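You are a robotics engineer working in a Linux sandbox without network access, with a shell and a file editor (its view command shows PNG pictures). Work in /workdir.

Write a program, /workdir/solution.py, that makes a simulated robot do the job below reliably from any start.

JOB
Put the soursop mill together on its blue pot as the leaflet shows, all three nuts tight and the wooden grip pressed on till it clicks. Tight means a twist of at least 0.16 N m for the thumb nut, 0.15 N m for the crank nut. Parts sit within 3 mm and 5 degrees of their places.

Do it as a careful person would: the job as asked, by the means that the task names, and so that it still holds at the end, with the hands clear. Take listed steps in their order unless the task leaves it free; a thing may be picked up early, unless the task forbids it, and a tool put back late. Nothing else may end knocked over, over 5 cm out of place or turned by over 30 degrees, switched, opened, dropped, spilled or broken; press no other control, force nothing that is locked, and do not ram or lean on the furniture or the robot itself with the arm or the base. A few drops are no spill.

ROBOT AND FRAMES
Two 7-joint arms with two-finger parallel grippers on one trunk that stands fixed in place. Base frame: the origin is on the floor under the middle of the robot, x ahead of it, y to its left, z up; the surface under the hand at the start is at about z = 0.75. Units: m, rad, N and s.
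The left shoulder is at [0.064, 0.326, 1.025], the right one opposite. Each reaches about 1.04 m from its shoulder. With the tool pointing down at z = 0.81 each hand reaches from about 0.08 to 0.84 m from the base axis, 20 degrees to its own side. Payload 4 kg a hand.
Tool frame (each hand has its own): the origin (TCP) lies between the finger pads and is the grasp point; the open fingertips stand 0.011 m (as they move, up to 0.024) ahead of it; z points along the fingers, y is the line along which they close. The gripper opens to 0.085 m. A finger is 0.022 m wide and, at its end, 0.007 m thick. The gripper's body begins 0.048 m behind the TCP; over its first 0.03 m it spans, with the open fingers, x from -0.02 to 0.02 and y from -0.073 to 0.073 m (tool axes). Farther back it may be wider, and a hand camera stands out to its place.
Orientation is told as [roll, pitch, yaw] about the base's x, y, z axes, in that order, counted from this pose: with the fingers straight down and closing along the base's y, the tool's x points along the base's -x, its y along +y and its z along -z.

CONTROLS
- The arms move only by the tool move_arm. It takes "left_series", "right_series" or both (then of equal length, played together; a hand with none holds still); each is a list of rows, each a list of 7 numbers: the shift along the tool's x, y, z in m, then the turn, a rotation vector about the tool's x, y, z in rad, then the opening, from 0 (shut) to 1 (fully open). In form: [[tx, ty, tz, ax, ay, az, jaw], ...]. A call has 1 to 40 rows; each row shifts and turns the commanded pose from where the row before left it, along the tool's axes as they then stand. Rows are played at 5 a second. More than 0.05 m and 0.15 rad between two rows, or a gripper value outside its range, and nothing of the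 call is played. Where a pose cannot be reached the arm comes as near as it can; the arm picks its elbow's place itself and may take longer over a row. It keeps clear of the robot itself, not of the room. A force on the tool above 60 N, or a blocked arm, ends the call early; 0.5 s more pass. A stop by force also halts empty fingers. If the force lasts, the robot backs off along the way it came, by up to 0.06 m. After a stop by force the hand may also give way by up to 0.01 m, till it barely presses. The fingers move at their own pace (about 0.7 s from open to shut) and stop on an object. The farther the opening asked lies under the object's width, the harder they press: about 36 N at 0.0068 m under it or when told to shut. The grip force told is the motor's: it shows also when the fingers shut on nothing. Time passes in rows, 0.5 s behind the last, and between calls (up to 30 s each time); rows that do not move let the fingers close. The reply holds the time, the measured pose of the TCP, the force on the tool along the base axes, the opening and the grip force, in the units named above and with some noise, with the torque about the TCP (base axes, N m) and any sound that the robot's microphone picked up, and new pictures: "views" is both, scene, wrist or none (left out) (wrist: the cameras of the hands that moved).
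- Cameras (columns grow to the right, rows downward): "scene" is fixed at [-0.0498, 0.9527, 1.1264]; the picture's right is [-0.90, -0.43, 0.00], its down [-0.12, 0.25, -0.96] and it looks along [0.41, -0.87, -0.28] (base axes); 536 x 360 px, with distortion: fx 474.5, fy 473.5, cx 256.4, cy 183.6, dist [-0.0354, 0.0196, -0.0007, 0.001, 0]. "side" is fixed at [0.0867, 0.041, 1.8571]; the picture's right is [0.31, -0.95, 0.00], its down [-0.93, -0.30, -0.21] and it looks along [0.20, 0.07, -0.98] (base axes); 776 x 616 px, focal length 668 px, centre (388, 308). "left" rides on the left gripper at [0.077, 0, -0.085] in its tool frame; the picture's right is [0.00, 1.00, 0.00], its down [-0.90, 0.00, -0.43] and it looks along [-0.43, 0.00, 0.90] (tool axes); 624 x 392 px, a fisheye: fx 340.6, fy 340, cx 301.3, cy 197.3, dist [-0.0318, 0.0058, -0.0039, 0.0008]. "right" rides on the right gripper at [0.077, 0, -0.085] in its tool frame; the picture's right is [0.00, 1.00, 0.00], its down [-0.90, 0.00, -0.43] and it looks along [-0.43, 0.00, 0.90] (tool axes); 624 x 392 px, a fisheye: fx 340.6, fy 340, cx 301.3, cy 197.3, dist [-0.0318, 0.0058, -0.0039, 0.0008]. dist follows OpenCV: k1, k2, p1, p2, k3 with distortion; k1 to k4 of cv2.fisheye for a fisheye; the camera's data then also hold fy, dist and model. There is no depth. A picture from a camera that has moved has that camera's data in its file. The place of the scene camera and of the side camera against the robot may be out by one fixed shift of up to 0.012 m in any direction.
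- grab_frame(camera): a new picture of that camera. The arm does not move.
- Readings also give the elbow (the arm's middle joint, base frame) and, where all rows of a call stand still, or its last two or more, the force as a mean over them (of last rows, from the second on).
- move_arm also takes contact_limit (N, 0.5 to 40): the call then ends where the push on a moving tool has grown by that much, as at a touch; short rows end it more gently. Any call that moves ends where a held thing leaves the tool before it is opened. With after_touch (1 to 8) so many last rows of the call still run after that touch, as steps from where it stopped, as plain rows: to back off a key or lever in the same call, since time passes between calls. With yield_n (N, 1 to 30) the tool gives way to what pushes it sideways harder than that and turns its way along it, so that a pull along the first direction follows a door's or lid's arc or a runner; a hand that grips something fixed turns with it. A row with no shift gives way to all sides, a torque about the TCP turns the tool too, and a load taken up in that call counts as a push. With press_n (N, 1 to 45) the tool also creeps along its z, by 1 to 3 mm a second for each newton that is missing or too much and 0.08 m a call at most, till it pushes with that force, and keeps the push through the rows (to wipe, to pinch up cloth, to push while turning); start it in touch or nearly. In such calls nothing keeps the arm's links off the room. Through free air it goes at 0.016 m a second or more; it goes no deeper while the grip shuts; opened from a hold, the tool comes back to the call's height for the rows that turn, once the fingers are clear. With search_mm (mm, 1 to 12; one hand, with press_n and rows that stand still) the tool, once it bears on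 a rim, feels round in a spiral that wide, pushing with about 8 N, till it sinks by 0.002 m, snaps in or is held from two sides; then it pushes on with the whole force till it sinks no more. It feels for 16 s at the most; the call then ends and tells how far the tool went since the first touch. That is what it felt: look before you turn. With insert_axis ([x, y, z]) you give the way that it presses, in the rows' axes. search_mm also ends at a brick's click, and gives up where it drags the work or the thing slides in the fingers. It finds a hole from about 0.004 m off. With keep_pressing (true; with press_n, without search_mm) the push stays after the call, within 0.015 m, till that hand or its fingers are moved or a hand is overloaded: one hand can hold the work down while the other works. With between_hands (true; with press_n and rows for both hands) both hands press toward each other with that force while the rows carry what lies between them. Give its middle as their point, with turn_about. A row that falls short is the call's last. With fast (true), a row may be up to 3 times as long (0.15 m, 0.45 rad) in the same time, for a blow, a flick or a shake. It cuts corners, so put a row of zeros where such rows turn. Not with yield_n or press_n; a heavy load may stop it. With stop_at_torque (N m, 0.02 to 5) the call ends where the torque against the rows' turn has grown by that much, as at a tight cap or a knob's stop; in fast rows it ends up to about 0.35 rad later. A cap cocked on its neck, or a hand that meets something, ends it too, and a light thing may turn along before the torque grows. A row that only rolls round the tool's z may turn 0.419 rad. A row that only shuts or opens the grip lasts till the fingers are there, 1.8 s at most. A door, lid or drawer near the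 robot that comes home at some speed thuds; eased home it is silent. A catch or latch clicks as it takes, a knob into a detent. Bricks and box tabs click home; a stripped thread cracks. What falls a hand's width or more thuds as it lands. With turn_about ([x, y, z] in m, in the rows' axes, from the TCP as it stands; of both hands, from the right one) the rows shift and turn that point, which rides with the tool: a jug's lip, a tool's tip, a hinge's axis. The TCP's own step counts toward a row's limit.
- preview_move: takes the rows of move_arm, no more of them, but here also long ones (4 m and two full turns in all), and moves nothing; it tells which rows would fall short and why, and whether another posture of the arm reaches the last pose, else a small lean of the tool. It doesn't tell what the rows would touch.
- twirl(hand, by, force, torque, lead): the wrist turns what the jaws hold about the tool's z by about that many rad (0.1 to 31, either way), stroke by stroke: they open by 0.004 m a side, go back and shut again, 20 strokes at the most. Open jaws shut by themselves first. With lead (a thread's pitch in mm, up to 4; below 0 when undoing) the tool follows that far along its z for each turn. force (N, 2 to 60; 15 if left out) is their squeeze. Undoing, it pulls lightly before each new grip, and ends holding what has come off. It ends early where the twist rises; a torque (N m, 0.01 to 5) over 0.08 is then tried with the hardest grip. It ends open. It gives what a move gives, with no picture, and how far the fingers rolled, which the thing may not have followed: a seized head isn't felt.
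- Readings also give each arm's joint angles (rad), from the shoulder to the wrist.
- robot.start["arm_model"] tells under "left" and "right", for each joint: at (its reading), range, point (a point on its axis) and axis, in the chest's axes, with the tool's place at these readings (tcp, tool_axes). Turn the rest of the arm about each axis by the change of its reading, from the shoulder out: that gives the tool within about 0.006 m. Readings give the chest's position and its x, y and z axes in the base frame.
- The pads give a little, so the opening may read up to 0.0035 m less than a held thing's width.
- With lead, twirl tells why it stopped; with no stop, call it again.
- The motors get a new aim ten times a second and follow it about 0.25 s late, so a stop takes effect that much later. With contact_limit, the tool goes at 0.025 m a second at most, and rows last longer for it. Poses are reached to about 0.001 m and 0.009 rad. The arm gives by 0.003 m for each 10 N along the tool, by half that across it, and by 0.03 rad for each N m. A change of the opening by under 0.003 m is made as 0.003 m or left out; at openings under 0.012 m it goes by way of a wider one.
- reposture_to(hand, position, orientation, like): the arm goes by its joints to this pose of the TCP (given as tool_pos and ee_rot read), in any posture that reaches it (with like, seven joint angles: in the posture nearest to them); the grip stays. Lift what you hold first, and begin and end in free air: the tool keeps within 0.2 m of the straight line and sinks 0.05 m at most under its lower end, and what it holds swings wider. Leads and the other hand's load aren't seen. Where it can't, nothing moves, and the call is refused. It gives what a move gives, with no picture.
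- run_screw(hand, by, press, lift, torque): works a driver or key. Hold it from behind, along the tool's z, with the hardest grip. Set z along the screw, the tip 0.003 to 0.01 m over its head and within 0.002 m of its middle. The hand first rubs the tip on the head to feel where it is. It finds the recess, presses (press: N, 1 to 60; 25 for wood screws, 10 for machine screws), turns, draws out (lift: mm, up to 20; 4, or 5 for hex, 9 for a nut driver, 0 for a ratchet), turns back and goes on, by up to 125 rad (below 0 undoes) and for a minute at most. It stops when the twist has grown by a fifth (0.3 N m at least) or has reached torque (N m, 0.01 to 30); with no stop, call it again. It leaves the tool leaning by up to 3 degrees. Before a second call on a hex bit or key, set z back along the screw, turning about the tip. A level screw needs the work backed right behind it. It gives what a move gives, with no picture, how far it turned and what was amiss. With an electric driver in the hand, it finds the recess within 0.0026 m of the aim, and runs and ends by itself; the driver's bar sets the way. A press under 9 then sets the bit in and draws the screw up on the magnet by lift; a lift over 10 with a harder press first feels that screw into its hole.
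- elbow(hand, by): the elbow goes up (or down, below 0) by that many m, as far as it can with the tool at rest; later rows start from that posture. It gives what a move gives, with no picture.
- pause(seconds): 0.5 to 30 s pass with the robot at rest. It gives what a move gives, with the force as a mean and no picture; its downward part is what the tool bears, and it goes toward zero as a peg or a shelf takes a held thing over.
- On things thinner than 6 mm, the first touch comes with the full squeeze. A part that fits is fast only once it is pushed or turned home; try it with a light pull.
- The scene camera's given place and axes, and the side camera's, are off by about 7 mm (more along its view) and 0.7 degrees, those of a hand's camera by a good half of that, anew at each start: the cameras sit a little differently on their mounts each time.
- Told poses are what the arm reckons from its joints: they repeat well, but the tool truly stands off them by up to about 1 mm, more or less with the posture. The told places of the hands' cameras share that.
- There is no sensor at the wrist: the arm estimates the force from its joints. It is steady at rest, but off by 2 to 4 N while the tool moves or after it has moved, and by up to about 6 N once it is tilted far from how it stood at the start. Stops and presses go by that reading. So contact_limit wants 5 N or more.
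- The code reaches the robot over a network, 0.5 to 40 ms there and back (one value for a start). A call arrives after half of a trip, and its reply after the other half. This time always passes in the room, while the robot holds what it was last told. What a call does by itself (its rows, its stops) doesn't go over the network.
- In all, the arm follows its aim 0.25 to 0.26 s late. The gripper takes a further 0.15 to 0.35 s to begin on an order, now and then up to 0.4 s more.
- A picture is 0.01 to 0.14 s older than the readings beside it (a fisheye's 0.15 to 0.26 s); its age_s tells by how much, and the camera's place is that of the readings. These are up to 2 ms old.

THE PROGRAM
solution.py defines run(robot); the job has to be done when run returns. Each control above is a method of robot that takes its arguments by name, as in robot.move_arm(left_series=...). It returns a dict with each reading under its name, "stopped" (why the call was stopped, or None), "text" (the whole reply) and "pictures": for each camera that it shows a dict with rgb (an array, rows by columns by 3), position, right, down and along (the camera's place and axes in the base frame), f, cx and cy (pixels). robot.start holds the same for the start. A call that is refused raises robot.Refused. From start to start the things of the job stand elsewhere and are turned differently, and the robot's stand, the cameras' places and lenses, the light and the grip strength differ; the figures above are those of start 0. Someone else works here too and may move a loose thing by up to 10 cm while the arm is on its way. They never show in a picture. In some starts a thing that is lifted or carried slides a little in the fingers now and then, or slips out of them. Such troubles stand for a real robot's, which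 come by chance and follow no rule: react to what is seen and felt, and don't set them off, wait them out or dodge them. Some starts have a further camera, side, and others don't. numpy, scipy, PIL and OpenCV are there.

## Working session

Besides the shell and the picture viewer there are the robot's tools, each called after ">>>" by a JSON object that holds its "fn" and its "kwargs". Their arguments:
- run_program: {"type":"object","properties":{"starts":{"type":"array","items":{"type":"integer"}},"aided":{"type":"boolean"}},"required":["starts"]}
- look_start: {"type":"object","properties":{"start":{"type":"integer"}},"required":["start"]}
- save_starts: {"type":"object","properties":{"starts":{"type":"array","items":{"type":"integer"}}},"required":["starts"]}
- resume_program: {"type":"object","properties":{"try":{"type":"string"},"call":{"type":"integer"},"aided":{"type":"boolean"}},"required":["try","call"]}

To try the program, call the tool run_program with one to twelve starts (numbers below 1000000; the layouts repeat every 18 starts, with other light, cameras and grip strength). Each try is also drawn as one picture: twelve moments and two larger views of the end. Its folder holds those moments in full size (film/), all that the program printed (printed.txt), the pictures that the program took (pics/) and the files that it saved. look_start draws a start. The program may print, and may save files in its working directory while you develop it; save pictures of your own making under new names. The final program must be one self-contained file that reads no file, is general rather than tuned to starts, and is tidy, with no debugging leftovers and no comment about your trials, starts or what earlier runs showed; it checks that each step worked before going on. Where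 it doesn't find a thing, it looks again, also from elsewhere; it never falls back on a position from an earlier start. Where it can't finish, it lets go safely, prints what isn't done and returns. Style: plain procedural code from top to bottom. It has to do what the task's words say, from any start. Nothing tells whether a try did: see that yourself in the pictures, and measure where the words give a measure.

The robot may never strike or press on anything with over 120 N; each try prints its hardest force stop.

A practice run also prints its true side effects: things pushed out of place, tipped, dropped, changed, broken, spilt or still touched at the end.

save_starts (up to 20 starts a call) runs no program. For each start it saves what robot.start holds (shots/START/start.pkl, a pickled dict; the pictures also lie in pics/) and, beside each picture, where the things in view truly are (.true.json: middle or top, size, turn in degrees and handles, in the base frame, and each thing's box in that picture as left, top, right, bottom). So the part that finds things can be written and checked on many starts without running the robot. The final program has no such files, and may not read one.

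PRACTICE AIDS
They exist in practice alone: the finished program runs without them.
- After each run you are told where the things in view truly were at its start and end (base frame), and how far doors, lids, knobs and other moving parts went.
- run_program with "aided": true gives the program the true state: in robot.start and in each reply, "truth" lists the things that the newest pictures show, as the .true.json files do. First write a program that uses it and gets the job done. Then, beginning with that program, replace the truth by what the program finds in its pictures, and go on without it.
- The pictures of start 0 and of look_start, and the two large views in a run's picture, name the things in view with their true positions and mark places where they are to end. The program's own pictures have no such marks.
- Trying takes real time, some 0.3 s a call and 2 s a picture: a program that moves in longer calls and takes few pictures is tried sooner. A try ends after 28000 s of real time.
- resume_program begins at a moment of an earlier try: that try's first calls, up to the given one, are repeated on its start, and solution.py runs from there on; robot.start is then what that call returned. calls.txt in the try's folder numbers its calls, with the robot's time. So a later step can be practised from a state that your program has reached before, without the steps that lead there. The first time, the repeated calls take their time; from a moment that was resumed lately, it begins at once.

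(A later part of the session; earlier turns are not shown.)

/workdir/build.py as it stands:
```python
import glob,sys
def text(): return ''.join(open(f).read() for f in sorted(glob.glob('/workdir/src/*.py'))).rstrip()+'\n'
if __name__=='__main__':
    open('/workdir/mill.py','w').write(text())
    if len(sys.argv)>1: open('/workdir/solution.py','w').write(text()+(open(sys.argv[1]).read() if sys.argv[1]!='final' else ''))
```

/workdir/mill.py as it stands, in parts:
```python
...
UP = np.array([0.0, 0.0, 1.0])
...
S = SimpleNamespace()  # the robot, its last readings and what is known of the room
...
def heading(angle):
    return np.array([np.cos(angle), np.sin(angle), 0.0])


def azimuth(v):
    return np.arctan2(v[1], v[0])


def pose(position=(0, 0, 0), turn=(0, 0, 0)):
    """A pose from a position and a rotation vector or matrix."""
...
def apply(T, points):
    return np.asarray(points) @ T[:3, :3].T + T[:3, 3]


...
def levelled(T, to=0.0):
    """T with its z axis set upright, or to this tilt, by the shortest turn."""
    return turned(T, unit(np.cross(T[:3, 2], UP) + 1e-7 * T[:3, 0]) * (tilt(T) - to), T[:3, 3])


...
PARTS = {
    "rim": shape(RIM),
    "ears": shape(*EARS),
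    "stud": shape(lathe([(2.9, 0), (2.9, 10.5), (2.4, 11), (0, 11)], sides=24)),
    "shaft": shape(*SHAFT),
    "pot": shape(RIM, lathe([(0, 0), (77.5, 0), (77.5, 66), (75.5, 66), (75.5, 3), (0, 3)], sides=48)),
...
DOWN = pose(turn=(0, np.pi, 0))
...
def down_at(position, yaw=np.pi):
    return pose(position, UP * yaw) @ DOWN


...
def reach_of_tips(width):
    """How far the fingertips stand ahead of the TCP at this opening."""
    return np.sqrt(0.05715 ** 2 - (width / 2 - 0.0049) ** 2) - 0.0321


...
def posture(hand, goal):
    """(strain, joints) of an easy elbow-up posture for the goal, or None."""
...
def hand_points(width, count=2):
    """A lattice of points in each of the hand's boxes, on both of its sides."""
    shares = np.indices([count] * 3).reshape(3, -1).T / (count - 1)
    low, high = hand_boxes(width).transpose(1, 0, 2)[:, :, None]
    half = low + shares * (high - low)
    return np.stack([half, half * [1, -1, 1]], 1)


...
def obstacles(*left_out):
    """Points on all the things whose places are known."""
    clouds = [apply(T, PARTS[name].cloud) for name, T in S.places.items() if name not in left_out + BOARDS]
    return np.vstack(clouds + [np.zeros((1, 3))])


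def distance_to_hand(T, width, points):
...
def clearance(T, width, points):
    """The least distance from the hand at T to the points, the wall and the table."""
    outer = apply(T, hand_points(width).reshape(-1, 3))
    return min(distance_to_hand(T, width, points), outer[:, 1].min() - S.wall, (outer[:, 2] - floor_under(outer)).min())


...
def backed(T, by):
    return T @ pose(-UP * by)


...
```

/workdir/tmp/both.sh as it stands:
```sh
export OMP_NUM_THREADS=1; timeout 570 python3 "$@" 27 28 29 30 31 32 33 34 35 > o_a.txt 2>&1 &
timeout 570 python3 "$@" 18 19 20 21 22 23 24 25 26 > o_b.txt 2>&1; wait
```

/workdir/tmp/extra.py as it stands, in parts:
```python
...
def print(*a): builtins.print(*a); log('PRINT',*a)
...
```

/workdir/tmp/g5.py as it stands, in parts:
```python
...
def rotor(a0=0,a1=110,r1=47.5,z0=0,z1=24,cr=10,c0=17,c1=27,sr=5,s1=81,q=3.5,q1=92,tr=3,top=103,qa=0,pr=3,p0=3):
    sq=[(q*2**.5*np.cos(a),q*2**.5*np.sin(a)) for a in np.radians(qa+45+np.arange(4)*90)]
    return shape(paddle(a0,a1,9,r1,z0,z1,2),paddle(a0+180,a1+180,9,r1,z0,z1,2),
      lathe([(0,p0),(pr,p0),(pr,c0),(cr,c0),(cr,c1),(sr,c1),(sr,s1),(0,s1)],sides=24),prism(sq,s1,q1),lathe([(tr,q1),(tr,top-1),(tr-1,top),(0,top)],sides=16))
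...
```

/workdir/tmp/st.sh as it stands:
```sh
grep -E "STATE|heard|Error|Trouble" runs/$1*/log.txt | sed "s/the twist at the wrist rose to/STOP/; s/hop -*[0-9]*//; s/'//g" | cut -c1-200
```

```bash
cd /workdir && for r in 020_start57 026 027 029 030; do echo == $r; sh tmp/st.sh $r | sed 's/STATE //; s/torque/tq/; s/force: 40//; s/\[4[0-9][0-9], -*[0-9]*\] //' | cut -c1-150; done
```

```text
== 020_start57
[531 878s] start  rotor 81/t1 crank 81/t6/z902 off 0 nut-rotor 179 z917
[535 887s] {by: 1.5, tq: 0.1} rolled 86 total 1.5   rotor 77/t1 crank 77/t6/z903 off 0 nut-rotor 97 z917
[539 903s] {by: 1.5, tq: 0.1} rolled 86 total 3.0   rotor 77/t1 crank 77/t6/z903 off 0 nut-rotor 13 z917
[543 932s] {by: 3, tq: 0.1} rolled 172 total 6.0   rotor 76/t1 crank 76/t7/z902 off 0 nut-rotor 205 z916
[547 992s] {by: 12, tq: 0.1} rolled 688 total 18.0   rotor 73/t0 crank 76/t3/z904 off 3 nut-rotor 248 z914
[551 1053s] {by: 12, tq: 0.1} rolled 688 total 30.0   rotor 70/t1 crank 77/t1/z904 off 7 nut-rotor 286 z912
[555 1064s] {by: 2, tq: 0.1} rolled 115 total 32.0   rotor 69/t1 crank 76/t1/z905 off 7 nut-rotor 173 z912
[559 1087s] {by: 2, tq: 0.1} rolled 115 total 34.0   rotor 70/t1 crank 77/t1/z905 off 7 nut-rotor 60 z912
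[563 1095s] {by: 0.8, tq: 0.06} rolled 46 total 34.8   rotor 70/t0 crank 76/t1/z905 off 6 nut-rotor 15 z912
[567 1110s] {by: 0.8, tq: 0.06} rolled 46 total 35.6   rotor 71/t0 crank 76/t2/z904 off 5 nut-rotor 331 z911
[571 1126s] {by: 0.8, tq: 0.06} rolled 46 total 36.4   rotor 70/t0 crank 76/t1/z905 off 6 nut-rotor 287 z911
[575 1140s] {by: 0.8, tq: 0.06} rolled 46 total 37.2   rotor 70/t0 crank 76/t1/z905 off 6 nut-rotor 242 z911
[579 1156s] {by: 0.8, tq: 0.06} rolled 46 total 38.0   rotor 69/t0 crank 76/t0/z905 off 7 nut-rotor 198 z911
[583 1177s] {by: 0.8, tq: 0.06} rolled 10 total 38.2 STOP  rotor 72/t2 crank 79/t2/z904 off 7 nut-rotor 170 z911
[587 1192s] {by: 0.6, tq: 0.1, } rolled 34 total 38.8   rotor 68/t2 crank 76/t2/z904 off 8 nut-rotor 135 z911
[591 1208s] {by: 0.6, tq: 0.15, } rolled 34 total 39.4   rotor 68/t2 crank 76/t2/z904 off 8 nut-rotor 101 z911
[595 1224s] {by: 0.6, tq: 0.2, } rolled 34 total 40.0   rotor 67/t2 crank 76/t2/z904 off 9 nut-rotor 68 z911
[599 1231s] {by: 0.6, tq: 0.28, } rolled 34 total 40.6   rotor 67/t2 crank 76/t2/z904 off 9 nut-rotor 35 z911
[603 1247s] {by: 0.6, tq: 0.28, } rolled 34 total 41.2   rotor 66/t2 crank 76/t2/z904 off 10 nut-rotor 2 z911
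[608 1252s] freed  rotor 66/t2 crank 76/t2/z904 off 10 nut-rotor 2 z911
== 026
[562 1090s] shut [502, 85] rotor 86/t1 crank 81/t0/z905 off -5 nut-rotor 59 [504, 86, 912] FL [-2.5 -0.8  0.2]
[565 1092s] wedge 2.5 [502, 85] rotor 85/t1 crank 81/t3/z904 off -4 nut-rotor 59 [504, 87, 912] FL [-1.6 -1.5  0.6]
[568 1094s] wedge 2.5 [502, 85] rotor 84/t2 crank 80/t5/z903 off -4 nut-rotor 59 [504, 87, 912] FL [-1.2 -1.7  0.8]
[572 1129s] {by: 15, tq: 0.1} rolled 198 STOP [502, 84] rotor 75/t4 crank 80/t4/z903 off 5 nut-rotor 204 [504, 88, 911] FL [-2.  -0.4  4.9]
[576 1146s] {by: 0.6, tq: 0.22, } rolled 23 STOP [502, 84] rotor 75/t4 crank 80/t4/z904 off 5 nut-rotor 173 [504, 88, 911] FL [-2.2 -0.2  4.8]
[580 1161s] {by: 0.6, tq: 0.28, } rolled 18 STOP [502, 84] rotor 75/t4 crank 81/t3/z904 off 6 nut-rotor 166 [504, 88, 911] FL [-2.  -0.6  5.2]
[585 1167s] regripped [502, 84] rotor 75/t3 crank 80/t3/z904 off 5 nut-rotor 165 [503, 88, 911] FL [-1.4 -1.4  1.2]
[589 1183s] {by: 0.6, tq: 0.28, } rolled 34  [502, 84] rotor 75/t3 crank 80/t3/z904 off 5 nut-rotor 131 [503, 88, 911] FL [-1.9 -1.5  1.6]
[593 1199s] {by: 0.6, tq: 0.35, } rolled 34  [502, 84] rotor 73/t3 crank 80/t3/z903 off 7 nut-rotor 99 [503, 88, 911] FL [-1.3 -1.4  1.4]
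[598 1204s] back 25 T0.03 [502, 84] rotor 74/t3 crank 80/t3/z904 off 6 nut-rotor 123 [503, 88, 911] FL [-2.1 -2.1  1.5]
[601 1207s] back 50 T-0.01 [502, 84] rotor 75/t3 crank 80/t3/z904 off 5 nut-rotor 147 [503, 88, 911] FL [-2.  -1.5  1.3]
[604 1209s] back 75 T0.05 [502, 84] rotor 76/t3 crank 80/t3/z904 off 4 nut-rotor 171 [503, 88, 911] FL [-1.8 -1.2  1.2]
[611 1218s] regripped [502, 84] rotor 76/t3 crank 80/t3/z904 off 4 nut-rotor 171 [503, 88, 911] FL [-1.2 -1.6  1.1]
[614 1220s] wedge 2 [502, 84] rotor 76/t3 crank 80/t5/z903 off 4 nut-rotor 171 [503, 88, 911] FL [-1.6 -1.2  1.1]
[618 1252s] {by: 15, tq: 0.1} rolled 131 STOP [502, 84] rotor 73/t4 crank 80/t4/z903 off 7 nut-rotor 32 [503, 88, 911] FL [-1.6 -1.1  3.6]
[622 1267s] {by: 0.6, tq: 0.28, } rolled 10 STOP [502, 84] rotor 71/t4 crank 80/t4/z903 off 9 nut-rotor 23 [503, 88, 911] FL [-0.9  0.2  3.8]
[627 1272s] freed [502, 84] rotor 71/t3 crank 80/t3/z903 off 9 nut-rotor 23 [503, 88, 911] FL [-1.2 -0.4  0.1]
== 027
[562 1090s] shut [502, 85] rotor 86/t1 crank 81/t0/z905 off -5 nut-rotor 59 [504, 86, 912] FL [-2.1 -0.9  0.1]
== 029
[562 1090s] shut [502, 85] rotor 86/t1 crank 81/t0/z905 off -5 nut-rotor 59 [504, 86, 912] FL [-2.3 -0.7  0.3]
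[571 1103s] stroke 60 press 20 tq 0.2 did 60 F[1.6 0.5 8.7]  [502, 85] rotor 78/t1 crank 80/t0/z905 off 2 nut-rotor 1 [504, 86, 912] FL [-1.7 -1.4  0.
[579 1116s] stroke 60 press 20 tq 0.2 did 40 F[ 0.5 -0.4  1.6] stopped in row 10 (r [502, 85] rotor 79/t0 crank 80/t0/z905 off 1 nut-rotor 320 [503, 8
[588 1126s] stroke 30 press 20 tq 0.28 did 30 F[ 1.3  1.  10.2]  [502, 85] rotor 79/t1 crank 80/t0/z905 off 1 nut-rotor 292 [502, 86, 911] FL [-1.6 -1
[593 1132s] regripped [502, 85] rotor 80/t2 crank 80/t4/z903 off 0 nut-rotor 291 [502, 88, 911] FL [-1.5 -1.  -0.2]
== 030
[562 1090s] shut [502, 85] rotor 74/t1 crank 80/t1/z905 off 6 nut-rotor 60 [503, 85, 912] FL [-2.  -1.   0.6]
[571 1104s] stroke 60 press 30 tq None did 60 F[ 1.  -0.9 12.9]  [502, 85] rotor 74/t1 crank 80/t1/z905 off 6 nut-rotor 359 [503, 85, 912] FL [-1.7 -1
[580 1117s] stroke 60 press 30 tq None did 60 F[ 1.2 -0.9 13.7]  [502, 85] rotor 74/t1 crank 80/t1/z905 off 6 nut-rotor 298 [503, 85, 911] FL [-1.8 -1
[589 1131s] stroke 60 press 30 tq None did 60 F[ 2.   0.1 12.3]  [502, 85] rotor 74/t1 crank 80/t1/z904 off 6 nut-rotor 239 [503, 85, 911] FL [-2.2 -1
[598 1144s] stroke 60 press 30 tq None did 60 F[ 0.8 -0.6 12.1]  [502, 84] rotor 75/t1 crank 80/t1/z905 off 5 nut-rotor 180 [503, 85, 911] FL [-2.  -1
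[607 1158s] stroke 60 press 30 tq None did 59 F[ 1.5 -0.5  8.5]  [501, 84] rotor 74/t1 crank 79/t1/z905 off 5 nut-rotor 148 [502, 85, 911] FL [-3.4 -0
[616 1168s] stroke 30 press 30 tq None did 29 F[1.4 0.4 9.6]  [501, 84] rotor 74/t1 crank 79/t1/z905 off 5 nut-rotor 144 [502, 86, 911] FL [-3.  -0.7 
[621 1174s] regripped [501, 84] rotor 74/t2 crank 79/t2/z904 off 5 nut-rotor 144 [502, 86, 911] FL [-2.9 -0.7 -0.2]
[625 1189s] {by: 1.0, tq: 0.15, } rolled 57  [501, 84] rotor 72/t2 crank 79/t2/z904 off 7 nut-rotor 92 [503, 86, 911] FL [-2.7 -1.1  0.1]
[629 1205s] {by: 1.0, tq: 0.28, } rolled 57  [501, 84] rotor 72/t2 crank 80/t2/z904 off 8 nut-rotor 349 [503, 86, 911] FL [-2.  -1.5  0.9]
[634 1211s] regripped [501, 84] rotor 71/t2 crank 80/t2/z904 off 9 nut-rotor 350 [503, 87, 911] FL [-1.6 -1.2  0.9]
[638 1234s] {by: 1.0, tq: 0.28, } rolled 11 STOP [501, 84] rotor 71/t2 crank 80/t2/z904 off 9 nut-rotor 344 [503, 87, 911] FL [-1.6 -1.6  1.3]
[643 1239s] freed [501, 84] rotor 71/t2 crank 80/t2/z904 off 9 nut-rotor 344 [502, 87, 911] FL [-1.3 -1.3  0.3]
```

```bash
cd /workdir && for r in 020_start45 020_start49; do echo == $r; sh tmp/st.sh $r | sed 's/STATE //; s/torque/tq/; s/force: 40//' | cut -c1-150; done; cat tmp/tn.py; python3 tmp/tn.py 019 | cut -c1-200
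```

```text
== 020_start45
[205 346s] PRINT Trouble: the rotor slipped out of the fingers.
[578 962s] start  rotor -113/t2 crank 67/t7/z902 off 0 nut-rotor 77 z917
[582 970s] {by: 1.5, tq: 0.1} rolled 86 total 1.5   rotor -118/t1 crank 62/t6/z903 off 0 nut-rotor 357 z917
[586 986s] {by: 1.5, tq: 0.1} rolled 86 total 3.0   rotor -118/t1 crank 62/t6/z902 off 0 nut-rotor 273 z917
[590 1014s] {by: 3, tq: 0.1} rolled 172 total 6.0   rotor -118/t1 crank 63/t5/z903 off 1 nut-rotor 104 z916
[594 1077s] {by: 12, tq: 0.1} rolled 688 total 18.0   rotor -124/t0 crank 62/t1/z904 off 6 nut-rotor 151 z914
[598 1140s] {by: 12, tq: 0.1} rolled 688 total 30.0   rotor -124/t2 crank 61/t3/z904 off 5 nut-rotor 190 z912
[602 1150s] {by: 2, tq: 0.1} rolled 115 total 32.0   rotor -124/t1 crank 61/t2/z904 off 5 nut-rotor 77 z912
[606 1174s] {by: 2, tq: 0.1} rolled 115 total 34.0   rotor -125/t0 crank 61/t2/z904 off 6 nut-rotor 325 z912
[610 1188s] {by: 0.8, tq: 0.06} rolled 46 total 34.8   rotor -124/t1 crank 61/t2/z904 off 5 nut-rotor 279 z912
[614 1204s] {by: 0.8, tq: 0.06} rolled 46 total 35.6   rotor -124/t1 crank 61/t2/z904 off 5 nut-rotor 238 z911
[618 1219s] {by: 0.8, tq: 0.06} rolled 46 total 36.4   rotor -124/t0 crank 61/t1/z904 off 5 nut-rotor 193 z911
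[622 1234s] {by: 0.8, tq: 0.06} rolled 46 total 37.2   rotor -126/t0 crank 61/t0/z905 off 7 nut-rotor 150 z911
[626 1249s] {by: 0.8, tq: 0.06} rolled 46 total 38.0   rotor -126/t0 crank 61/t0/z905 off 7 nut-rotor 105 z911
[630 1265s] {by: 0.8, tq: 0.06} rolled 46 total 38.9   rotor -126/t0 crank 61/t0/z905 off 7 nut-rotor 61 z911
[634 1281s] {by: 0.8, tq: 0.06} rolled 46 total 39.7   rotor -127/t0 crank 61/t0/z905 off 8 nut-rotor 17 z911
[638 1297s] {by: 0.8, tq: 0.06} rolled 46 total 40.5   rotor -126/t0 crank 62/t0/z904 off 8 nut-rotor 335 z911
[642 1318s] {by: 0.8, tq: 0.06} rolled 2 total 40.5 STOP  rotor -124/t2 crank 63/t2/z904 off 7 nut-rotor 317 z911
[646 1327s] {by: 0.6, tq: 0.1, } rolled 34 total 41.1   rotor -127/t1 crank 62/t1/z904 off 9 nut-rotor 287 z911
[650 1342s] {by: 0.6, tq: 0.15, } rolled 34 total 41.7   rotor -128/t1 crank 62/t1/z904 off 10 nut-rotor 254 z911
[654 1360s] {by: 0.6, tq: 0.2, } rolled 34 total 42.3   rotor -129/t1 crank 62/t1/z904 off 11 nut-rotor 225 z911
[658 1368s] {by: 0.6, tq: 0.28, } rolled 34 total 42.9   rotor -129/t1 crank 62/t1/z904 off 11 nut-rotor 194 z911
[662 1385s] {by: 0.6, tq: 0.28, } rolled 34 total 43.5   rotor -132/t0 crank 62/t0/z904 off 14 nut-rotor 166 z911
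[667 1390s] freed  rotor -132/t0 crank 62/t0/z904 off 14 nut-rotor 166 z911
== 020_start49
[482 803s] start  rotor 81/t0 crank 81/t5/z903 off 0 nut-rotor 104 z917
[486 812s] {by: 1.5, tq: 0.1} rolled 86 total 1.5   rotor 80/t0 crank 80/t5/z903 off 0 nut-rotor 19 z917
[490 828s] {by: 1.5, tq: 0.1} rolled 86 total 3.0   rotor 80/t0 crank 80/t5/z903 off 0 nut-rotor 293 z916
[494 856s] {by: 3, tq: 0.1} rolled 172 total 6.0   rotor 80/t0 crank 80/t5/z903 off 0 nut-rotor 122 z916
[498 918s] {by: 12, tq: 0.1} rolled 688 total 18.0   rotor 80/t0 crank 80/t5/z903 off 0 nut-rotor 156 z914
[502 979s] {by: 12, tq: 0.1} rolled 688 total 30.0   rotor 79/t0 crank 80/t5/z903 off 1 nut-rotor 191 z912
[506 990s] {by: 2, tq: 0.1} rolled 115 total 32.0   rotor 79/t1 crank 80/t5/z903 off 1 nut-rotor 78 z912
[510 1016s] {by: 2, tq: 0.1} rolled 115 total 34.0   rotor 78/t3 crank 80/t5/z903 off 2 nut-rotor 324 z912
[514 1032s] {by: 0.8, tq: 0.06} rolled 19 total 34.4 STOP  rotor 79/t3 crank 80/t5/z903 off 1 nut-rotor 299 z912
[518 1049s] {by: 0.6, tq: 0.1, } rolled 34 total 35.0   rotor 79/t3 crank 80/t5/z903 off 1 nut-rotor 265 z912
[522 1065s] {by: 0.6, tq: 0.15, } rolled 34 total 35.6   rotor 79/t3 crank 80/t5/z903 off 1 nut-rotor 230 z912
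[526 1073s] {by: 0.6, tq: 0.2, } rolled 34 total 36.1   rotor 80/t3 crank 80/t4/z903 off 0 nut-rotor 195 z911
[530 1089s] {by: 0.6, tq: 0.28, } rolled 34 total 36.7   rotor 80/t4 crank 80/t4/z903 off 0 nut-rotor 160 z911
[534 1104s] {by: 0.6, tq: 0.28, } rolled 34 total 37.3   rotor 80/t4 crank 80/t4/z903 off 0 nut-rotor 125 z911
[539 1110s] freed  rotor 80/t3 crank 80/t3/z904 off 0 nut-rotor 125 z911
import sys,glob,pickle,re,numpy as np
def stream(f):
    with open(f,'rb') as h:
        while True:
            try: yield pickle.load(h)
            except EOFError: return
for run in sorted(glob.glob('/workdir/runs/'+sys.argv[1]+'*')):
    L=[(int(re.match(r'\[(\d+)',l).group(1)),l) for l in open(run+'/log.txt') if '] twirl' in l]
    groups=[]
    for c,l in L:
        if groups and c-groups[-1][-1][0]<6: groups[-1].append((c,l))
        else: groups.append([(c,l)])
    if not groups: continue
    V=[(r['id'][1],r['truth']) for r in stream(run+'/views.pkl')]
    for g in groups:
        hand='left' if "'left'" in g[0][1] else 'right'
        before=[v for v in V if v[0]<g[0][0]][-1]; after=[v for v in V if v[0]>g[-1][0]][:3]
        if not after: continue
        def get(tr,name,near=None):
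            c=[t for t in tr or [] if t['name']==name and t['centre'][2]>0.83]
            if near is not None: c=[t for t in c if np.hypot(*(np.array(t['centre'])-near)[:2])<0.02]
            return max(c,key=lambda t:t['centre'][2]) if c else None
        nm='thumb nut' if get(before[1],'crank nut') is None else 'crank nut'; par='mill hopper' if nm=='thumb nut' else 'red paddle rotor'
        n0,p0=get(before[1],nm),get(before[1],par)
        if not n0 or not p0: continue
        for a in after:
            n1,p1=get(a[1],nm,n0['centre']),get(a[1],par)
            if n1 and p1:
                d=((n0['yaw']-p0['yaw'])-(n1['yaw']-p1['yaw'])+180)%360-180
                rolled=[float(re.search(r'rolled: ([-\d.]+)',l).group(1)) for c,l in g]
                print(run.split('/')[-1],nm,f'turned 2160{d:+.0f}',f'rolled 2160{np.degrees(sum(rolled[:3]))-2160:+.0f} then',np.degrees(rolled[3:]).round(),'hop',p1['yaw']-p0['yaw']); break
019_start45 thumb nut turned 2160+15 rolled 2160+5 then [36.] hop -4.0
019_start45 thumb nut turned 2160+14 rolled 2160-1 then [29.] hop -2.0
019_start45 crank nut turned 2160-145 rolled 2160+99 then [121.  30.] hop -20.0
019_start49 thumb nut turned 2160+12 rolled 2160-5 then [29.] hop -1.0
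019_start49 thumb nut turned 2160+15 rolled 2160-11 then [20.] hop -1.0
019_start49 crank nut turned 2160-144 rolled 2160+189 then [ 2. 26.] hop -19.0
019_start50 thumb nut turned 2160+12 rolled 2160-21 then [11.] hop -2.0
019_start50 thumb nut turned 2160+13 rolled 2160-10 then [21.] hop -1.0
019_start50 crank nut turned 2160-144 rolled 2160+79 then [113.  45.] hop -16.0
019_start51 thumb nut turned 2160+14 rolled 2160-20 then [57. 21.] hop -7.0
019_start51 thumb nut turned 2160+14 rolled 2160-25 then [57.  1.] hop -5.0
019_start51 crank nut turned 2160-144 rolled 2160+89 then [117.  39.] hop -20.0
019_start52 thumb nut turned 2160+13 rolled 2160-19 then [2.] hop -1.0
019_start52 thumb nut turned 2160+19 rolled 2160-9 then [11.] hop -5.0
019_start52 crank nut turned 2160-142 rolled 2160+105 then [113.  46.] hop -20.0
019_start53 thumb nut turned 2160+17 rolled 2160-19 then [1.] hop -5.0
019_start57 thumb nut turned 2160+13 rolled 2160-10 then [39.] hop -3.0
019_start57 thumb nut turned 2160+15 rolled 2160-5 then [21.] hop -2.0
019_start57 crank nut turned 2160-141 rolled 2160+96 then [110.  45.] hop -18.0
```

```bash
cd /workdir && for d in runs/016* runs/017* runs/018* runs/019*; do if grep -q "onseat crank nut" $d/log.txt 2>/dev/null; then echo "== $d $(python3 tmp/tn.py $(basename $d) | grep 'crank nut' | cut -d' ' -f4-5 | tr '\n' ' ')"; grep -E "onseat crank nut|fit crank |fit shaft" $d/log.txt | grep -B1 "onseat crank nut" | tail -2 | sed 's/TRUE-ME/T/; s/  */ /g' | cut -c1-190;  grep -E "fit shaft" $d/log.txt | tail -1 | sed 's/  */ /g' | cut -c1-100; fi; done
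```

```text
== runs/018_start36 turned 2160+24 
[963 2168s] fit crank [957, 960, 963] [478.4 114.3 891.1] tilt 3.5@59 yaw 53.6 d [ 0.8 -0.1 0.4] m [0.56 0.53 0.37] T [-0.6 0.1 -0.3] tilt 3 yaw 53.0
[963 2168s] onseat crank nut score 0.48 off [-0.5 0.2 -0.1] tilt 2.0 yaw 52.7 seat [478.8 115. 903.1] tilt 0.0@0 yaw 53.6 T [-0.4 0.6 -0.9] tilt 3 yaw 53.0
[849 1763s] fit shaft [843, 846, 849] [479.8 113.8 810.1] tilt 1.0@63 yaw 58.0 d [-0.1 0. 0. ] m [0.
== runs/018_start38 turned 2160+23 
[1822 3749s] fit crank [1816, 1819, 1822] [588. 36.7 890.1] tilt 1.9@25 yaw 50.4 d [ 0. 0. -0.] m [0.26 0.45 0.43] T [-0.4 0.3 -0.2] tilt 2 yaw 50.0
[1822 3749s] onseat crank nut score 0.22 off [ 0.3 -0.2 -1.2] tilt 0.9 yaw 49.5 seat [588.3 36.9 902.1] tilt 0.0@0 yaw 50.4 T [-0.5 1.3 1.2] tilt 2 yaw -157.0
[656 1465s] fit shaft [650, 653, 656] [588.3 36.4 809.7] tilt 0.1@-82 yaw 53.2 d [-0.2 0.3 0. ] m [0
== runs/018_start39 turned 2160-177 turned 2160+69 
[1630 3384s] fit crank [1624, 1627, 1630] [499. 88.4 890.5] tilt 3.9@117 yaw 72.3 d [0.1 0. 0. ] m [0.4 0.39 0.38] T [-0.2 -0.2 -0. ] tilt 2 yaw 72.0
[1630 3384s] onseat crank nut score 0.22 off [-0.7 -0.2 1.9] tilt 1.0 yaw 71.4 seat [498.7 89.1 902.4] tilt 0.0@0 yaw 72.3 T [-0.2 0.1 -2.2] tilt 2 yaw -14.0
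[618 1401s] fit shaft [612, 615, 618] [499.8 86.7 809.6] tilt 0.5@33 yaw 38.5 d [-0. 0. -0.] m [0.27
== runs/018_start40 turned 2160-100 
[1862 3660s] fit crank [1856, 1859, 1862] [490.1 30.7 888.3] tilt 1.3@74 yaw 43.6 d [-0. -0. 0.] m [0.39 0.49 0.48] T [-0.7 0.6 1.2] tilt 2 yaw 44.0
[1862 3660s] onseat crank nut score 0.24 off [-0.3 -0. -1.4] tilt 0.8 yaw 44.1 seat [490.1 30.9 900.3] tilt 0.0@0 yaw 43.6 T [0.1 1.1 3.1] tilt 2 yaw 132.0
[706 1531s] fit shaft [700, 703, 706] [492.1 29.6 809.2] tilt 0.2@77 yaw 47.7 d [-0. 0.2 0. ] m [0.3
== runs/018_start41 turned 2160+17 
[842 1900s] fit crank [836, 839, 842] [540.2 139.5 892.2] tilt 3.2@64 yaw 58.4 d [1. 0.5 1.2] m [0.36 0.55 0.54] T [-0.4 0.7 -1.6] tilt 2 yaw 58.0
[842 1900s] onseat crank nut score 0.28 off [ 0.3 -0.3 -0.6] tilt 1.9 yaw 54.8 seat [540.5 140.1 904.2] tilt 0.0@0 yaw 58.4 T [-0.9 0.9 -1.5] tilt 2 yaw -144.0
[721 1511s] fit shaft [715, 718, 721] [539.5 139.3 810.9] tilt 0.3@-71 yaw 59.0 d [-0. 0.3 -0. ] m [
== runs/019_start45 turned 2160-145 
[756 1841s] fit crank [750, 753, 756] [378.4 43.8 890.1] tilt 1.5@62 yaw 62.7 d [-0.4 0. 0.6] m [0.39 0.55 0.55] T [-0.6 0.7 -0.4] tilt 0 yaw 62.0
[756 1841s] onseat crank nut score 0.51 off [-0.6 0.2 -0.3] tilt 0.3 yaw 35.4 seat [378.6 44.1 902.1] tilt 0.0@0 yaw 62.7 T [0.1 0.6 0.3] tilt 0 yaw 96.0
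[672 1482s] fit shaft [666, 669, 672] [380.2 41.7 809.6] tilt 0.1@58 yaw 61.8 d [ 0.4 0.2 -0.1] m [0
== runs/019_start49 turned 2160-144 
[694 1740s] fit crank [688, 691, 694] [404.9 135.5 890.6] tilt 2.2@71 yaw 77.6 d [-0.4 -0. 0.8] m [0.54 0.54 0.5 ] T [-0.2 -0.7 -0.5] tilt 1 yaw 77.0
[694 1740s] onseat crank nut score 0.57 off [-0.6 0.2 -0.6] tilt 0.4 yaw 78.6 seat [405.1 135.9 902.6] tilt 0.0@0 yaw 77.6 T [-0.4 -0.1 0.1] tilt 1 yaw -41.0
[610 1390s] fit shaft [604, 607, 610] [406.5 133.3 809.4] tilt 1.4@63 yaw 78.0 d [-0.3 -0.3 -0.1] m 
== runs/019_start50 turned 2160-144 
[853 1913s] fit crank [847, 850, 853] [496.9 55.3 890.9] tilt 3.6@79 yaw 76.2 d [0.2 0.2 1.1] m [0.38 0.44 0.35] T [-0.8 -0.7 -0.1] tilt 1 yaw 75.0
[853 1913s] onseat crank nut score 0.42 off [-0.9 -0.2 -1.3] tilt 0.7 yaw 64.3 seat [497.1 56.1 902.9] tilt 0.0@0 yaw 76.2 T [-0.3 0. 0.4] tilt 1 yaw -57.0
[767 1564s] fit shaft [761, 764, 767] [496.5 54.3 809.1] tilt 1.1@61 yaw 75.2 d [-0.3 -0.1 0.1] m [0
== runs/019_start51 turned 2160-144 
[909 2087s] fit crank [903, 906, 909] [566.1 -16.4 889.6] tilt 0.5@66 yaw 63.5 d [-0.4 -1. 0.3] m [0.43 0.51 0.59] T [-0.8 -0.1 -0.3] tilt 0 yaw 63.0
[909 2087s] onseat crank nut score 0.56 off [-0.4 0.1 0.3] tilt 0.5 yaw 50.5 seat [566.2 -16.3 901.6] tilt 0.0@0 yaw 63.5 T [0.3 0.1 0.2] tilt 0 yaw -130.0
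[825 1737s] fit shaft [819, 822, 825] [568.2 -19.3 809.5] tilt 1.0@71 yaw 64.6 d [ 0. -0. -0.] m [0.
== runs/019_start52 turned 2160-142 
[848 2021s] fit crank [842, 845, 848] [593.2 19.3 888.2] tilt 2.8@83 yaw 73.2 d [ 0.4 0.4 -0.1] m [0.49 0.48 0.4 ] T [-1.5 -1.1 2.2] tilt 1 yaw 72.0
[848 2021s] onseat crank nut score 0.46 off [-0.4 -0.3 -0.1] tilt 0.5 yaw 89.4 seat [593.3 19.9 900.2] tilt 0.0@0 yaw 73.2 T [-1.9 0.3 2. ] tilt 1 yaw 28.0
[764 1674s] fit shaft [758, 761, 764] [594.3 17.7 807.6] tilt 0.1@50 yaw 74.1 d [-0.5 -0.1 0. ] m [0
== runs/019_start57 turned 2160-141 
[770 1849s] fit crank [764, 767, 770] [500.3 88.1 890.6] tilt 2.2@54 yaw 75.1 d [-0.4 0.1 0.3] m [0.55 0.58 0.5 ] T [ 0.1 -0.9 -0.6] tilt 2 yaw 74.0
[770 1849s] onseat crank nut score 0.56 off [-0.4 0.2 0.5] tilt 1.3 yaw 59.7 seat [500.5 88.5 902.6] tilt 0.0@0 yaw 75.1 T [-0.1 -0.9 -1.1] tilt 2 yaw 0.0
[652 1444s] fit shaft [646, 649, 652] [500.9 85.7 810.4] tilt 1.3@43 yaw 75.1 d [-0.9 0.3 0. ] m [0.
```

```bash
cd /workdir && cat both.sh; cat tmp/p7.py; cat tmp/rp.py; ls runs/019_start49/*.pkl | tr '\n' ' '; grep -n twirl runs/019_start49/trace.txt | cut -c1-150; cat src/b_shape.py | sed -n 60,100p
```

```text
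from p5 import *
class Got(Exception): pass
def _go(h,T): raise Got(T)
mill.prepare=lambda *a:None; mill.go=_go; mill.park=lambda h:None
for s in map(int,sys.argv[1:]):
    o=f'{s}'
    for hop in (0,-8):
      for dev in (-20,-8,0,8,20):
        setup(s,'crank nut'); S.resting={h:np.zeros((1,3)) for h in HANDS}; S.resting={h:links(forward(h,posture(h,HOME[h])[1])[1]) for h in HANDS}
        c=S.places['crank'][:3,3]
        for n in ('hopper','bar','first thumb nut','second thumb nut'): S.places[n]=turned(S.places[n],UP*np.radians(hop),c)
        S.places['crank']=turned(S.places['crank'],UP*np.radians(dev),c)@pose(turn=(0,0.11,0))
        S.now['left_grip_width']=0.045; S.now['right_grip_width']=0.029
        S.now['right_tool_pos']=c+UP*0.04; S.now['right_ee_rot']=[0,0,np.pi]
        try: hold_crank('left')
        except Got as g:
            T=g.args[0]; o+=f' {np.degrees(np.pi-tilt(T)):.0f}/{np.degrees(wrap(azimuth(-T[:3,2])-azimuth(S.places["crank"][:3,0]))):.0f}'
        except Trouble: o+=' NO'
        try: turn_crank(0.1,0.008,0.018)
        except Got as g: pass
        except Trouble: o+='(noturn)'
      o+=' |'
    print(o,flush=True)
import sys; sys.path.insert(0,'/workdir/tmp')
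from fits import *
import mill,time
from mill import *
def show(T): return f'{(T[:3,3]*1000).round(1)} tilt {np.degrees(tilt(T)):.1f}@{np.degrees(azimuth(T[:3,2])):.0f} yaw {np.degrees(azimuth(T[:3,0])):.1f}'
def replay(run,ids,state=None):
    run=glob.glob('/workdir/runs/'+run+'*')[0]; R=views_of(run)
    vars(S).update(pickle.load(open(run+'/cp_end.pkl','rb'))[1])
    r=R[state or ids[-1]]; S.places=dict(r['places']); S.mounted=list(r['mounted']); S.mount[r['id'][2]]=r['mount']; S.wrong=[]; S.held={h:None for h in HANDS}
    V=[view_of(R[i]) for i in ids]
    for v in V: v.pose=v.tool@CAMERA@S.mount[v.hand]
    return V,R
runs/019_start49/cp_104_hopper.pkl runs/019_start49/cp_151_hopper.pkl runs/019_start49/cp_161_sieve.pkl runs/019_start49/cp_204_sieve.pkl runs/019_start49/cp_214_rotor.pkl runs/019_start49/cp_259_rotor.pkl runs/019_start49/cp_269_spring.pkl runs/019_start49/cp_310_spring.pkl runs/019_start49/cp_320_bush.pkl runs/019_start49/cp_363_bush.pkl runs/019_start49/cp_373_bar.pkl runs/019_start49/cp_418_bar.pkl runs/019_start49/cp_428_first_thumb_nut.pkl runs/019_start49/cp_482_first_thumb_nut.pkl runs/019_start49/cp_492_second_thumb_nut.pkl runs/019_start49/cp_548_second_thumb_nut.pkl runs/019_start49/cp_558_crank.pkl runs/019_start49/cp_600_crank.pkl runs/019_start49/cp_610_crank_nut.pkl runs/019_start49/cp_682_crank_nut.pkl runs/019_start49/cp_694_grip.pkl runs/019_start49/cp_738_grip.pkl runs/019_start49/cp_748_line_up.pkl runs/019_start49/cp_end.pkl runs/019_start49/fits.pkl runs/019_start49/views.pkl 360:467 851.6 twirl left 0 [426.9 221.2 905.5] [ 0.69 -0.8  41.88] F[ 0.  -2.5 -0.2] T[ 0.66 -0.13  0.  ] w38.1  
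363:470 914.8 twirl left 0 [426.8 222.2 903. ] [  0.63   0.52 -68.3 ] F[-1.  -2.1 -0.9] T[ 0.41 -0.13 -0.13] w38.1  
366:473 969.0 twirl left 0 [427.3 221.3 901.1] [ 0.52  0.17 59.99] F[-0.3 -1.4  0.1] T[ 0.5  -0.08 -0.12] w38.1  the twist at the wrist rose to the to
369:476 985.4 twirl left 0 [428.1 220.8 901.2] [ 0.   -0.29 24.12] F[-1.4 -1.2  1.3] T[ 0.05 -0.34 -0.01] w39.3  the twist at the wrist rose to the to
414:533 1138.2 twirl left 0 [384.6  46.  905.3] [-0.57  0.4  41.77] F[-1.5 -3.7 -1. ] T[ 0.54 -0.37 -0.02] w38.8  
417:536 1201.8 twirl left 0 [384.1  46.3 901.8] [ -0.57  -0.11 -78.5 ] F[-1.1 -1.4  0.1] T[ 0.36 -0.15 -0.22] w38.8  
420:539 1256.1 twirl left 0 [383.8  46.8 902.4] [-0.52 -0.4  59.59] F[-1.  -2.9 -0.8] T[ 0.61 -0.11  0.05] w39.3  the twist at the wrist rose to the t
423:542 1271.0 twirl left 0 [382.6  46.7 901.2] [ 0.    0.   33.58] F[-1.6 -2.2 -0.4] T[ 0.5  -0.25 -0.06] w39.3  the twist at the wrist rose to the t
511:654 1524.9 twirl right 0 [405.5 134.6 935.1] [ 0.11  0.   52.83] F[-1.1  0.9  3.2] T[-0.34 -0.07 -0.16] w43.2  
514:657 1597.9 twirl right 0 [404.7 133.9 931.5] [-0.92  0.   93.91] F[-0.2  1.4  2.9] T[-0.14 -0.12 -0.08] w44.0  
517:660 1662.8 twirl right 0 [403.5 133.7 930.2] [ 0.   -0.29 27.39] F[-1.9  1.9  2.1] T[-0.38 -0.16 -0.2 ] w44.4  
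520:663 1685.5 twirl right 0 [403.1 134.6 930. ] [   0.4     0.11 -168.79] F[-0.5  1.6  2.2] T[-0.31 -0.07 -0.08] w44.0  the twist at the wrist rose t
523:666 1701.5 twirl right 0 [402.2 135.4 929.6] [  -0.11    0.   -176.7 ] F[-1.9  1.3  2.8] T[-0.34 -0.24 -0.05] w44.0  the twist at the wrist rose t
    t = part.triangles
    normals = np.cross(t[:, 1] - t[:, 0], t[:, 2] - t[:, 0])
    real = np.linalg.norm(normals, axis=1) > 1e-12
    part.triangles, part.normals = t[real], normals[real]
    part.sharp = (part.n1 * part.n2).sum(1) < 0.7
    part.middle = (part.points.min(0) + part.points.max(0)) / 2
    part.radius = np.linalg.norm(part.points - part.middle, axis=1).max()
    part.cloud = part.points[np.unique(np.round(part.points / (0.002 + part.radius / 60)), axis=0, return_index=True)[1]]
    return part


def hidden(part, eye, points):
    """Which points the part hides from the eye; all in the part's frame."""
    front = ((eye - part.triangles[:, 0]) * part.normals).sum(1) > 0
    a, b, c = (part.triangles[front] - eye).astype(np.float32).transpose(1, 0, 2)
    rays = (points - eye).astype(np.float32)
    rays *= 1 - 0.0012 / np.linalg.norm(rays, axis=1, keepdims=True)
    n = part.normals[front].astype(np.float32)
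    hit = rays @ n.T < (a * n).sum(1)
    for p, q in ((a, b), (b, c), (c, a)):
        hit &= rays @ np.cross(p, q).T <= 0
    return hit.any(1)


def contour(part, T, view, most=250, screens=()):
    """Indices and weights of the part's edge points that the view sees, past the screening (part, pose)s."""
    eye = apply(inv(T), view.pose[:3, 3])
    rays = unit(eye - part.points)
    f1, f2 = (rays * part.n1).sum(1) > 0, (rays * part.n2).sum(1) > 0
    weights = part.weights * np.linalg.norm(np.cross(rays, part.tangents), axis=1) * np.where(f1 != f2, 1.0, 0.6)
    index = np.flatnonzero((f1 != f2) | (part.sharp & f1))
    total = np.cumsum(weights[index])
    index, count = np.unique(index[np.searchsorted(total, (np.arange(most) + 0.5) * total[-1] / most)],
                             return_counts=True)
    seen = ~hidden(part, eye, part.points[index])
    for other, place in screens:
        back = inv(place)
        seen &= ~hidden(other, apply(back, view.pose[:3, 3]), apply(back @ T, part.points[index]))
    return index[seen], count[seen] / most

cat: both.sh: No such file or directory
```

```bash
cd /workdir && python3 build.py && cat > tmp/p8.py <<'E'
import sys; sys.path.insert(0,'/workdir/tmp'); sys.path.insert(0,'/workdir')
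import pickle,glob,mill,itertools
from mill import *
np.set_printoptions(precision=1,suppress=True)
def load(run):
    f=sorted(glob.glob(f'/workdir/runs/{run}/cp_*_crank_nut.pkl'))[0]
    vars(S).update(pickle.load(open(f,'rb'))[1])
def paddle_pose(rotor,r,phi,lean,side,width,flip):
    a=np.radians(phi); z=0.002+0.0218*((phi%180)+np.degrees(0.011/r))/108.7
    # frame at the contact: x radial out
    P=rotor@pose([r*np.cos(a),r*np.sin(a),z],UP*a)@pose(turn=(0,np.radians(lean),0))@pose(turn=(np.radians(side),0,0))@pose(turn=UP*flip*np.pi/2)@DOWN
    out=np.sign(P[:3,1]@(rotor[:3,:3]@heading(a)))
    return P@pose([0,out*(width/2+0.0035),-reach_of_tips(width)])
if __name__=='__main__':
  load('019_start49'); rotor=levelled(S.places['rotor']); 
  print('bar',np.degrees(azimuth(S.places['bar'][:3,0])),'rotor',np.degrees(azimuth(rotor[:3,0])),'crank',np.degrees(azimuth(S.places['crank'][:3,0])))
  sweep=np.vstack([apply(down_at(rotor[:3,3]+UP*(0.0917+0.005+reach_of_tips(0.0286)),y),hand_points(w,4).reshape(-1,3)) for y in np.radians(range(0,360,10)) for w in (0.044,)])
  pts=np.r_[obstacles('rotor'),apply(rotor,PARTS['shaft'].cloud)]
  res=[]
  for width,r,phi,lean,side,flip in itertools.product((0.085,0.07),(0.034,0.038),(50,65,80,230,245,260),(10,15,20,25,30),(-15,0,15),(1,-1)):
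    T=paddle_pose(rotor,r,phi,lean,side,width,flip)
    a=min(clearance(backed(T,b),width,pts) for b in (0,0.02,0.04)); b=distance_to_hand(T,width,sweep)
    res.append((min(a,b),a,b,width,r,phi,lean,side,flip,T))
  res.sort(key=lambda x:-x[0])
  for x in res[:25]:
    p=posture('left',x[-1]); print(f'{x[1]*1000:.1f} {x[2]*1000:.1f}',x[3:9],p and round(p[0],2))
E
python3 tmp/p8.py
```

```text
bar 74.56095413269449 rotor 78.0308042306477 crank 77.92046634035655
6.7 7.9 (0.07, 0.038, 80, 30, 0, 1) None
6.7 7.9 (0.07, 0.038, 80, 30, 0, -1) None
6.1 6.0 (0.085, 0.038, 245, 25, 0, -1) 0.02
6.1 6.0 (0.085, 0.038, 245, 25, 0, 1) 0.02
6.1 6.0 (0.085, 0.038, 65, 25, 0, 1) None
6.1 6.0 (0.085, 0.038, 65, 25, 0, -1) None
6.5 5.8 (0.07, 0.034, 245, 30, 0, 1) 0.02
6.5 5.8 (0.07, 0.034, 245, 30, 0, -1) 0.02
7.6 5.8 (0.07, 0.034, 65, 30, 0, -1) None
7.6 5.8 (0.07, 0.034, 65, 30, 0, 1) None
5.7 10.1 (0.085, 0.034, 260, 30, 0, 1) 0.02
5.7 10.1 (0.085, 0.034, 260, 30, 0, -1) 0.02
5.7 7.9 (0.07, 0.038, 260, 30, 0, -1) 0.02
5.7 7.9 (0.07, 0.038, 260, 30, 0, 1) 0.02
5.3 13.7 (0.085, 0.038, 80, 30, 0, 1) None
5.3 13.7 (0.085, 0.038, 80, 30, 0, -1) None
5.2 10.1 (0.085, 0.034, 80, 30, 0, 1) None
5.2 10.1 (0.085, 0.034, 80, 30, 0, -1) None
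5.1 5.1 (0.07, 0.034, 260, 30, -15, -1) 0.12
5.1 5.1 (0.07, 0.034, 260, 30, -15, 1) 0.12
4.8 13.7 (0.085, 0.038, 260, 30, 0, -1) 0.02
4.8 13.7 (0.085, 0.038, 260, 30, 0, 1) 0.02
8.6 4.7 (0.085, 0.038, 260, 25, 0, -1) 0.02
8.6 4.7 (0.085, 0.038, 260, 25, 0, 1) 0.02
8.9 4.7 (0.085, 0.038, 80, 25, 0, 1) None
```

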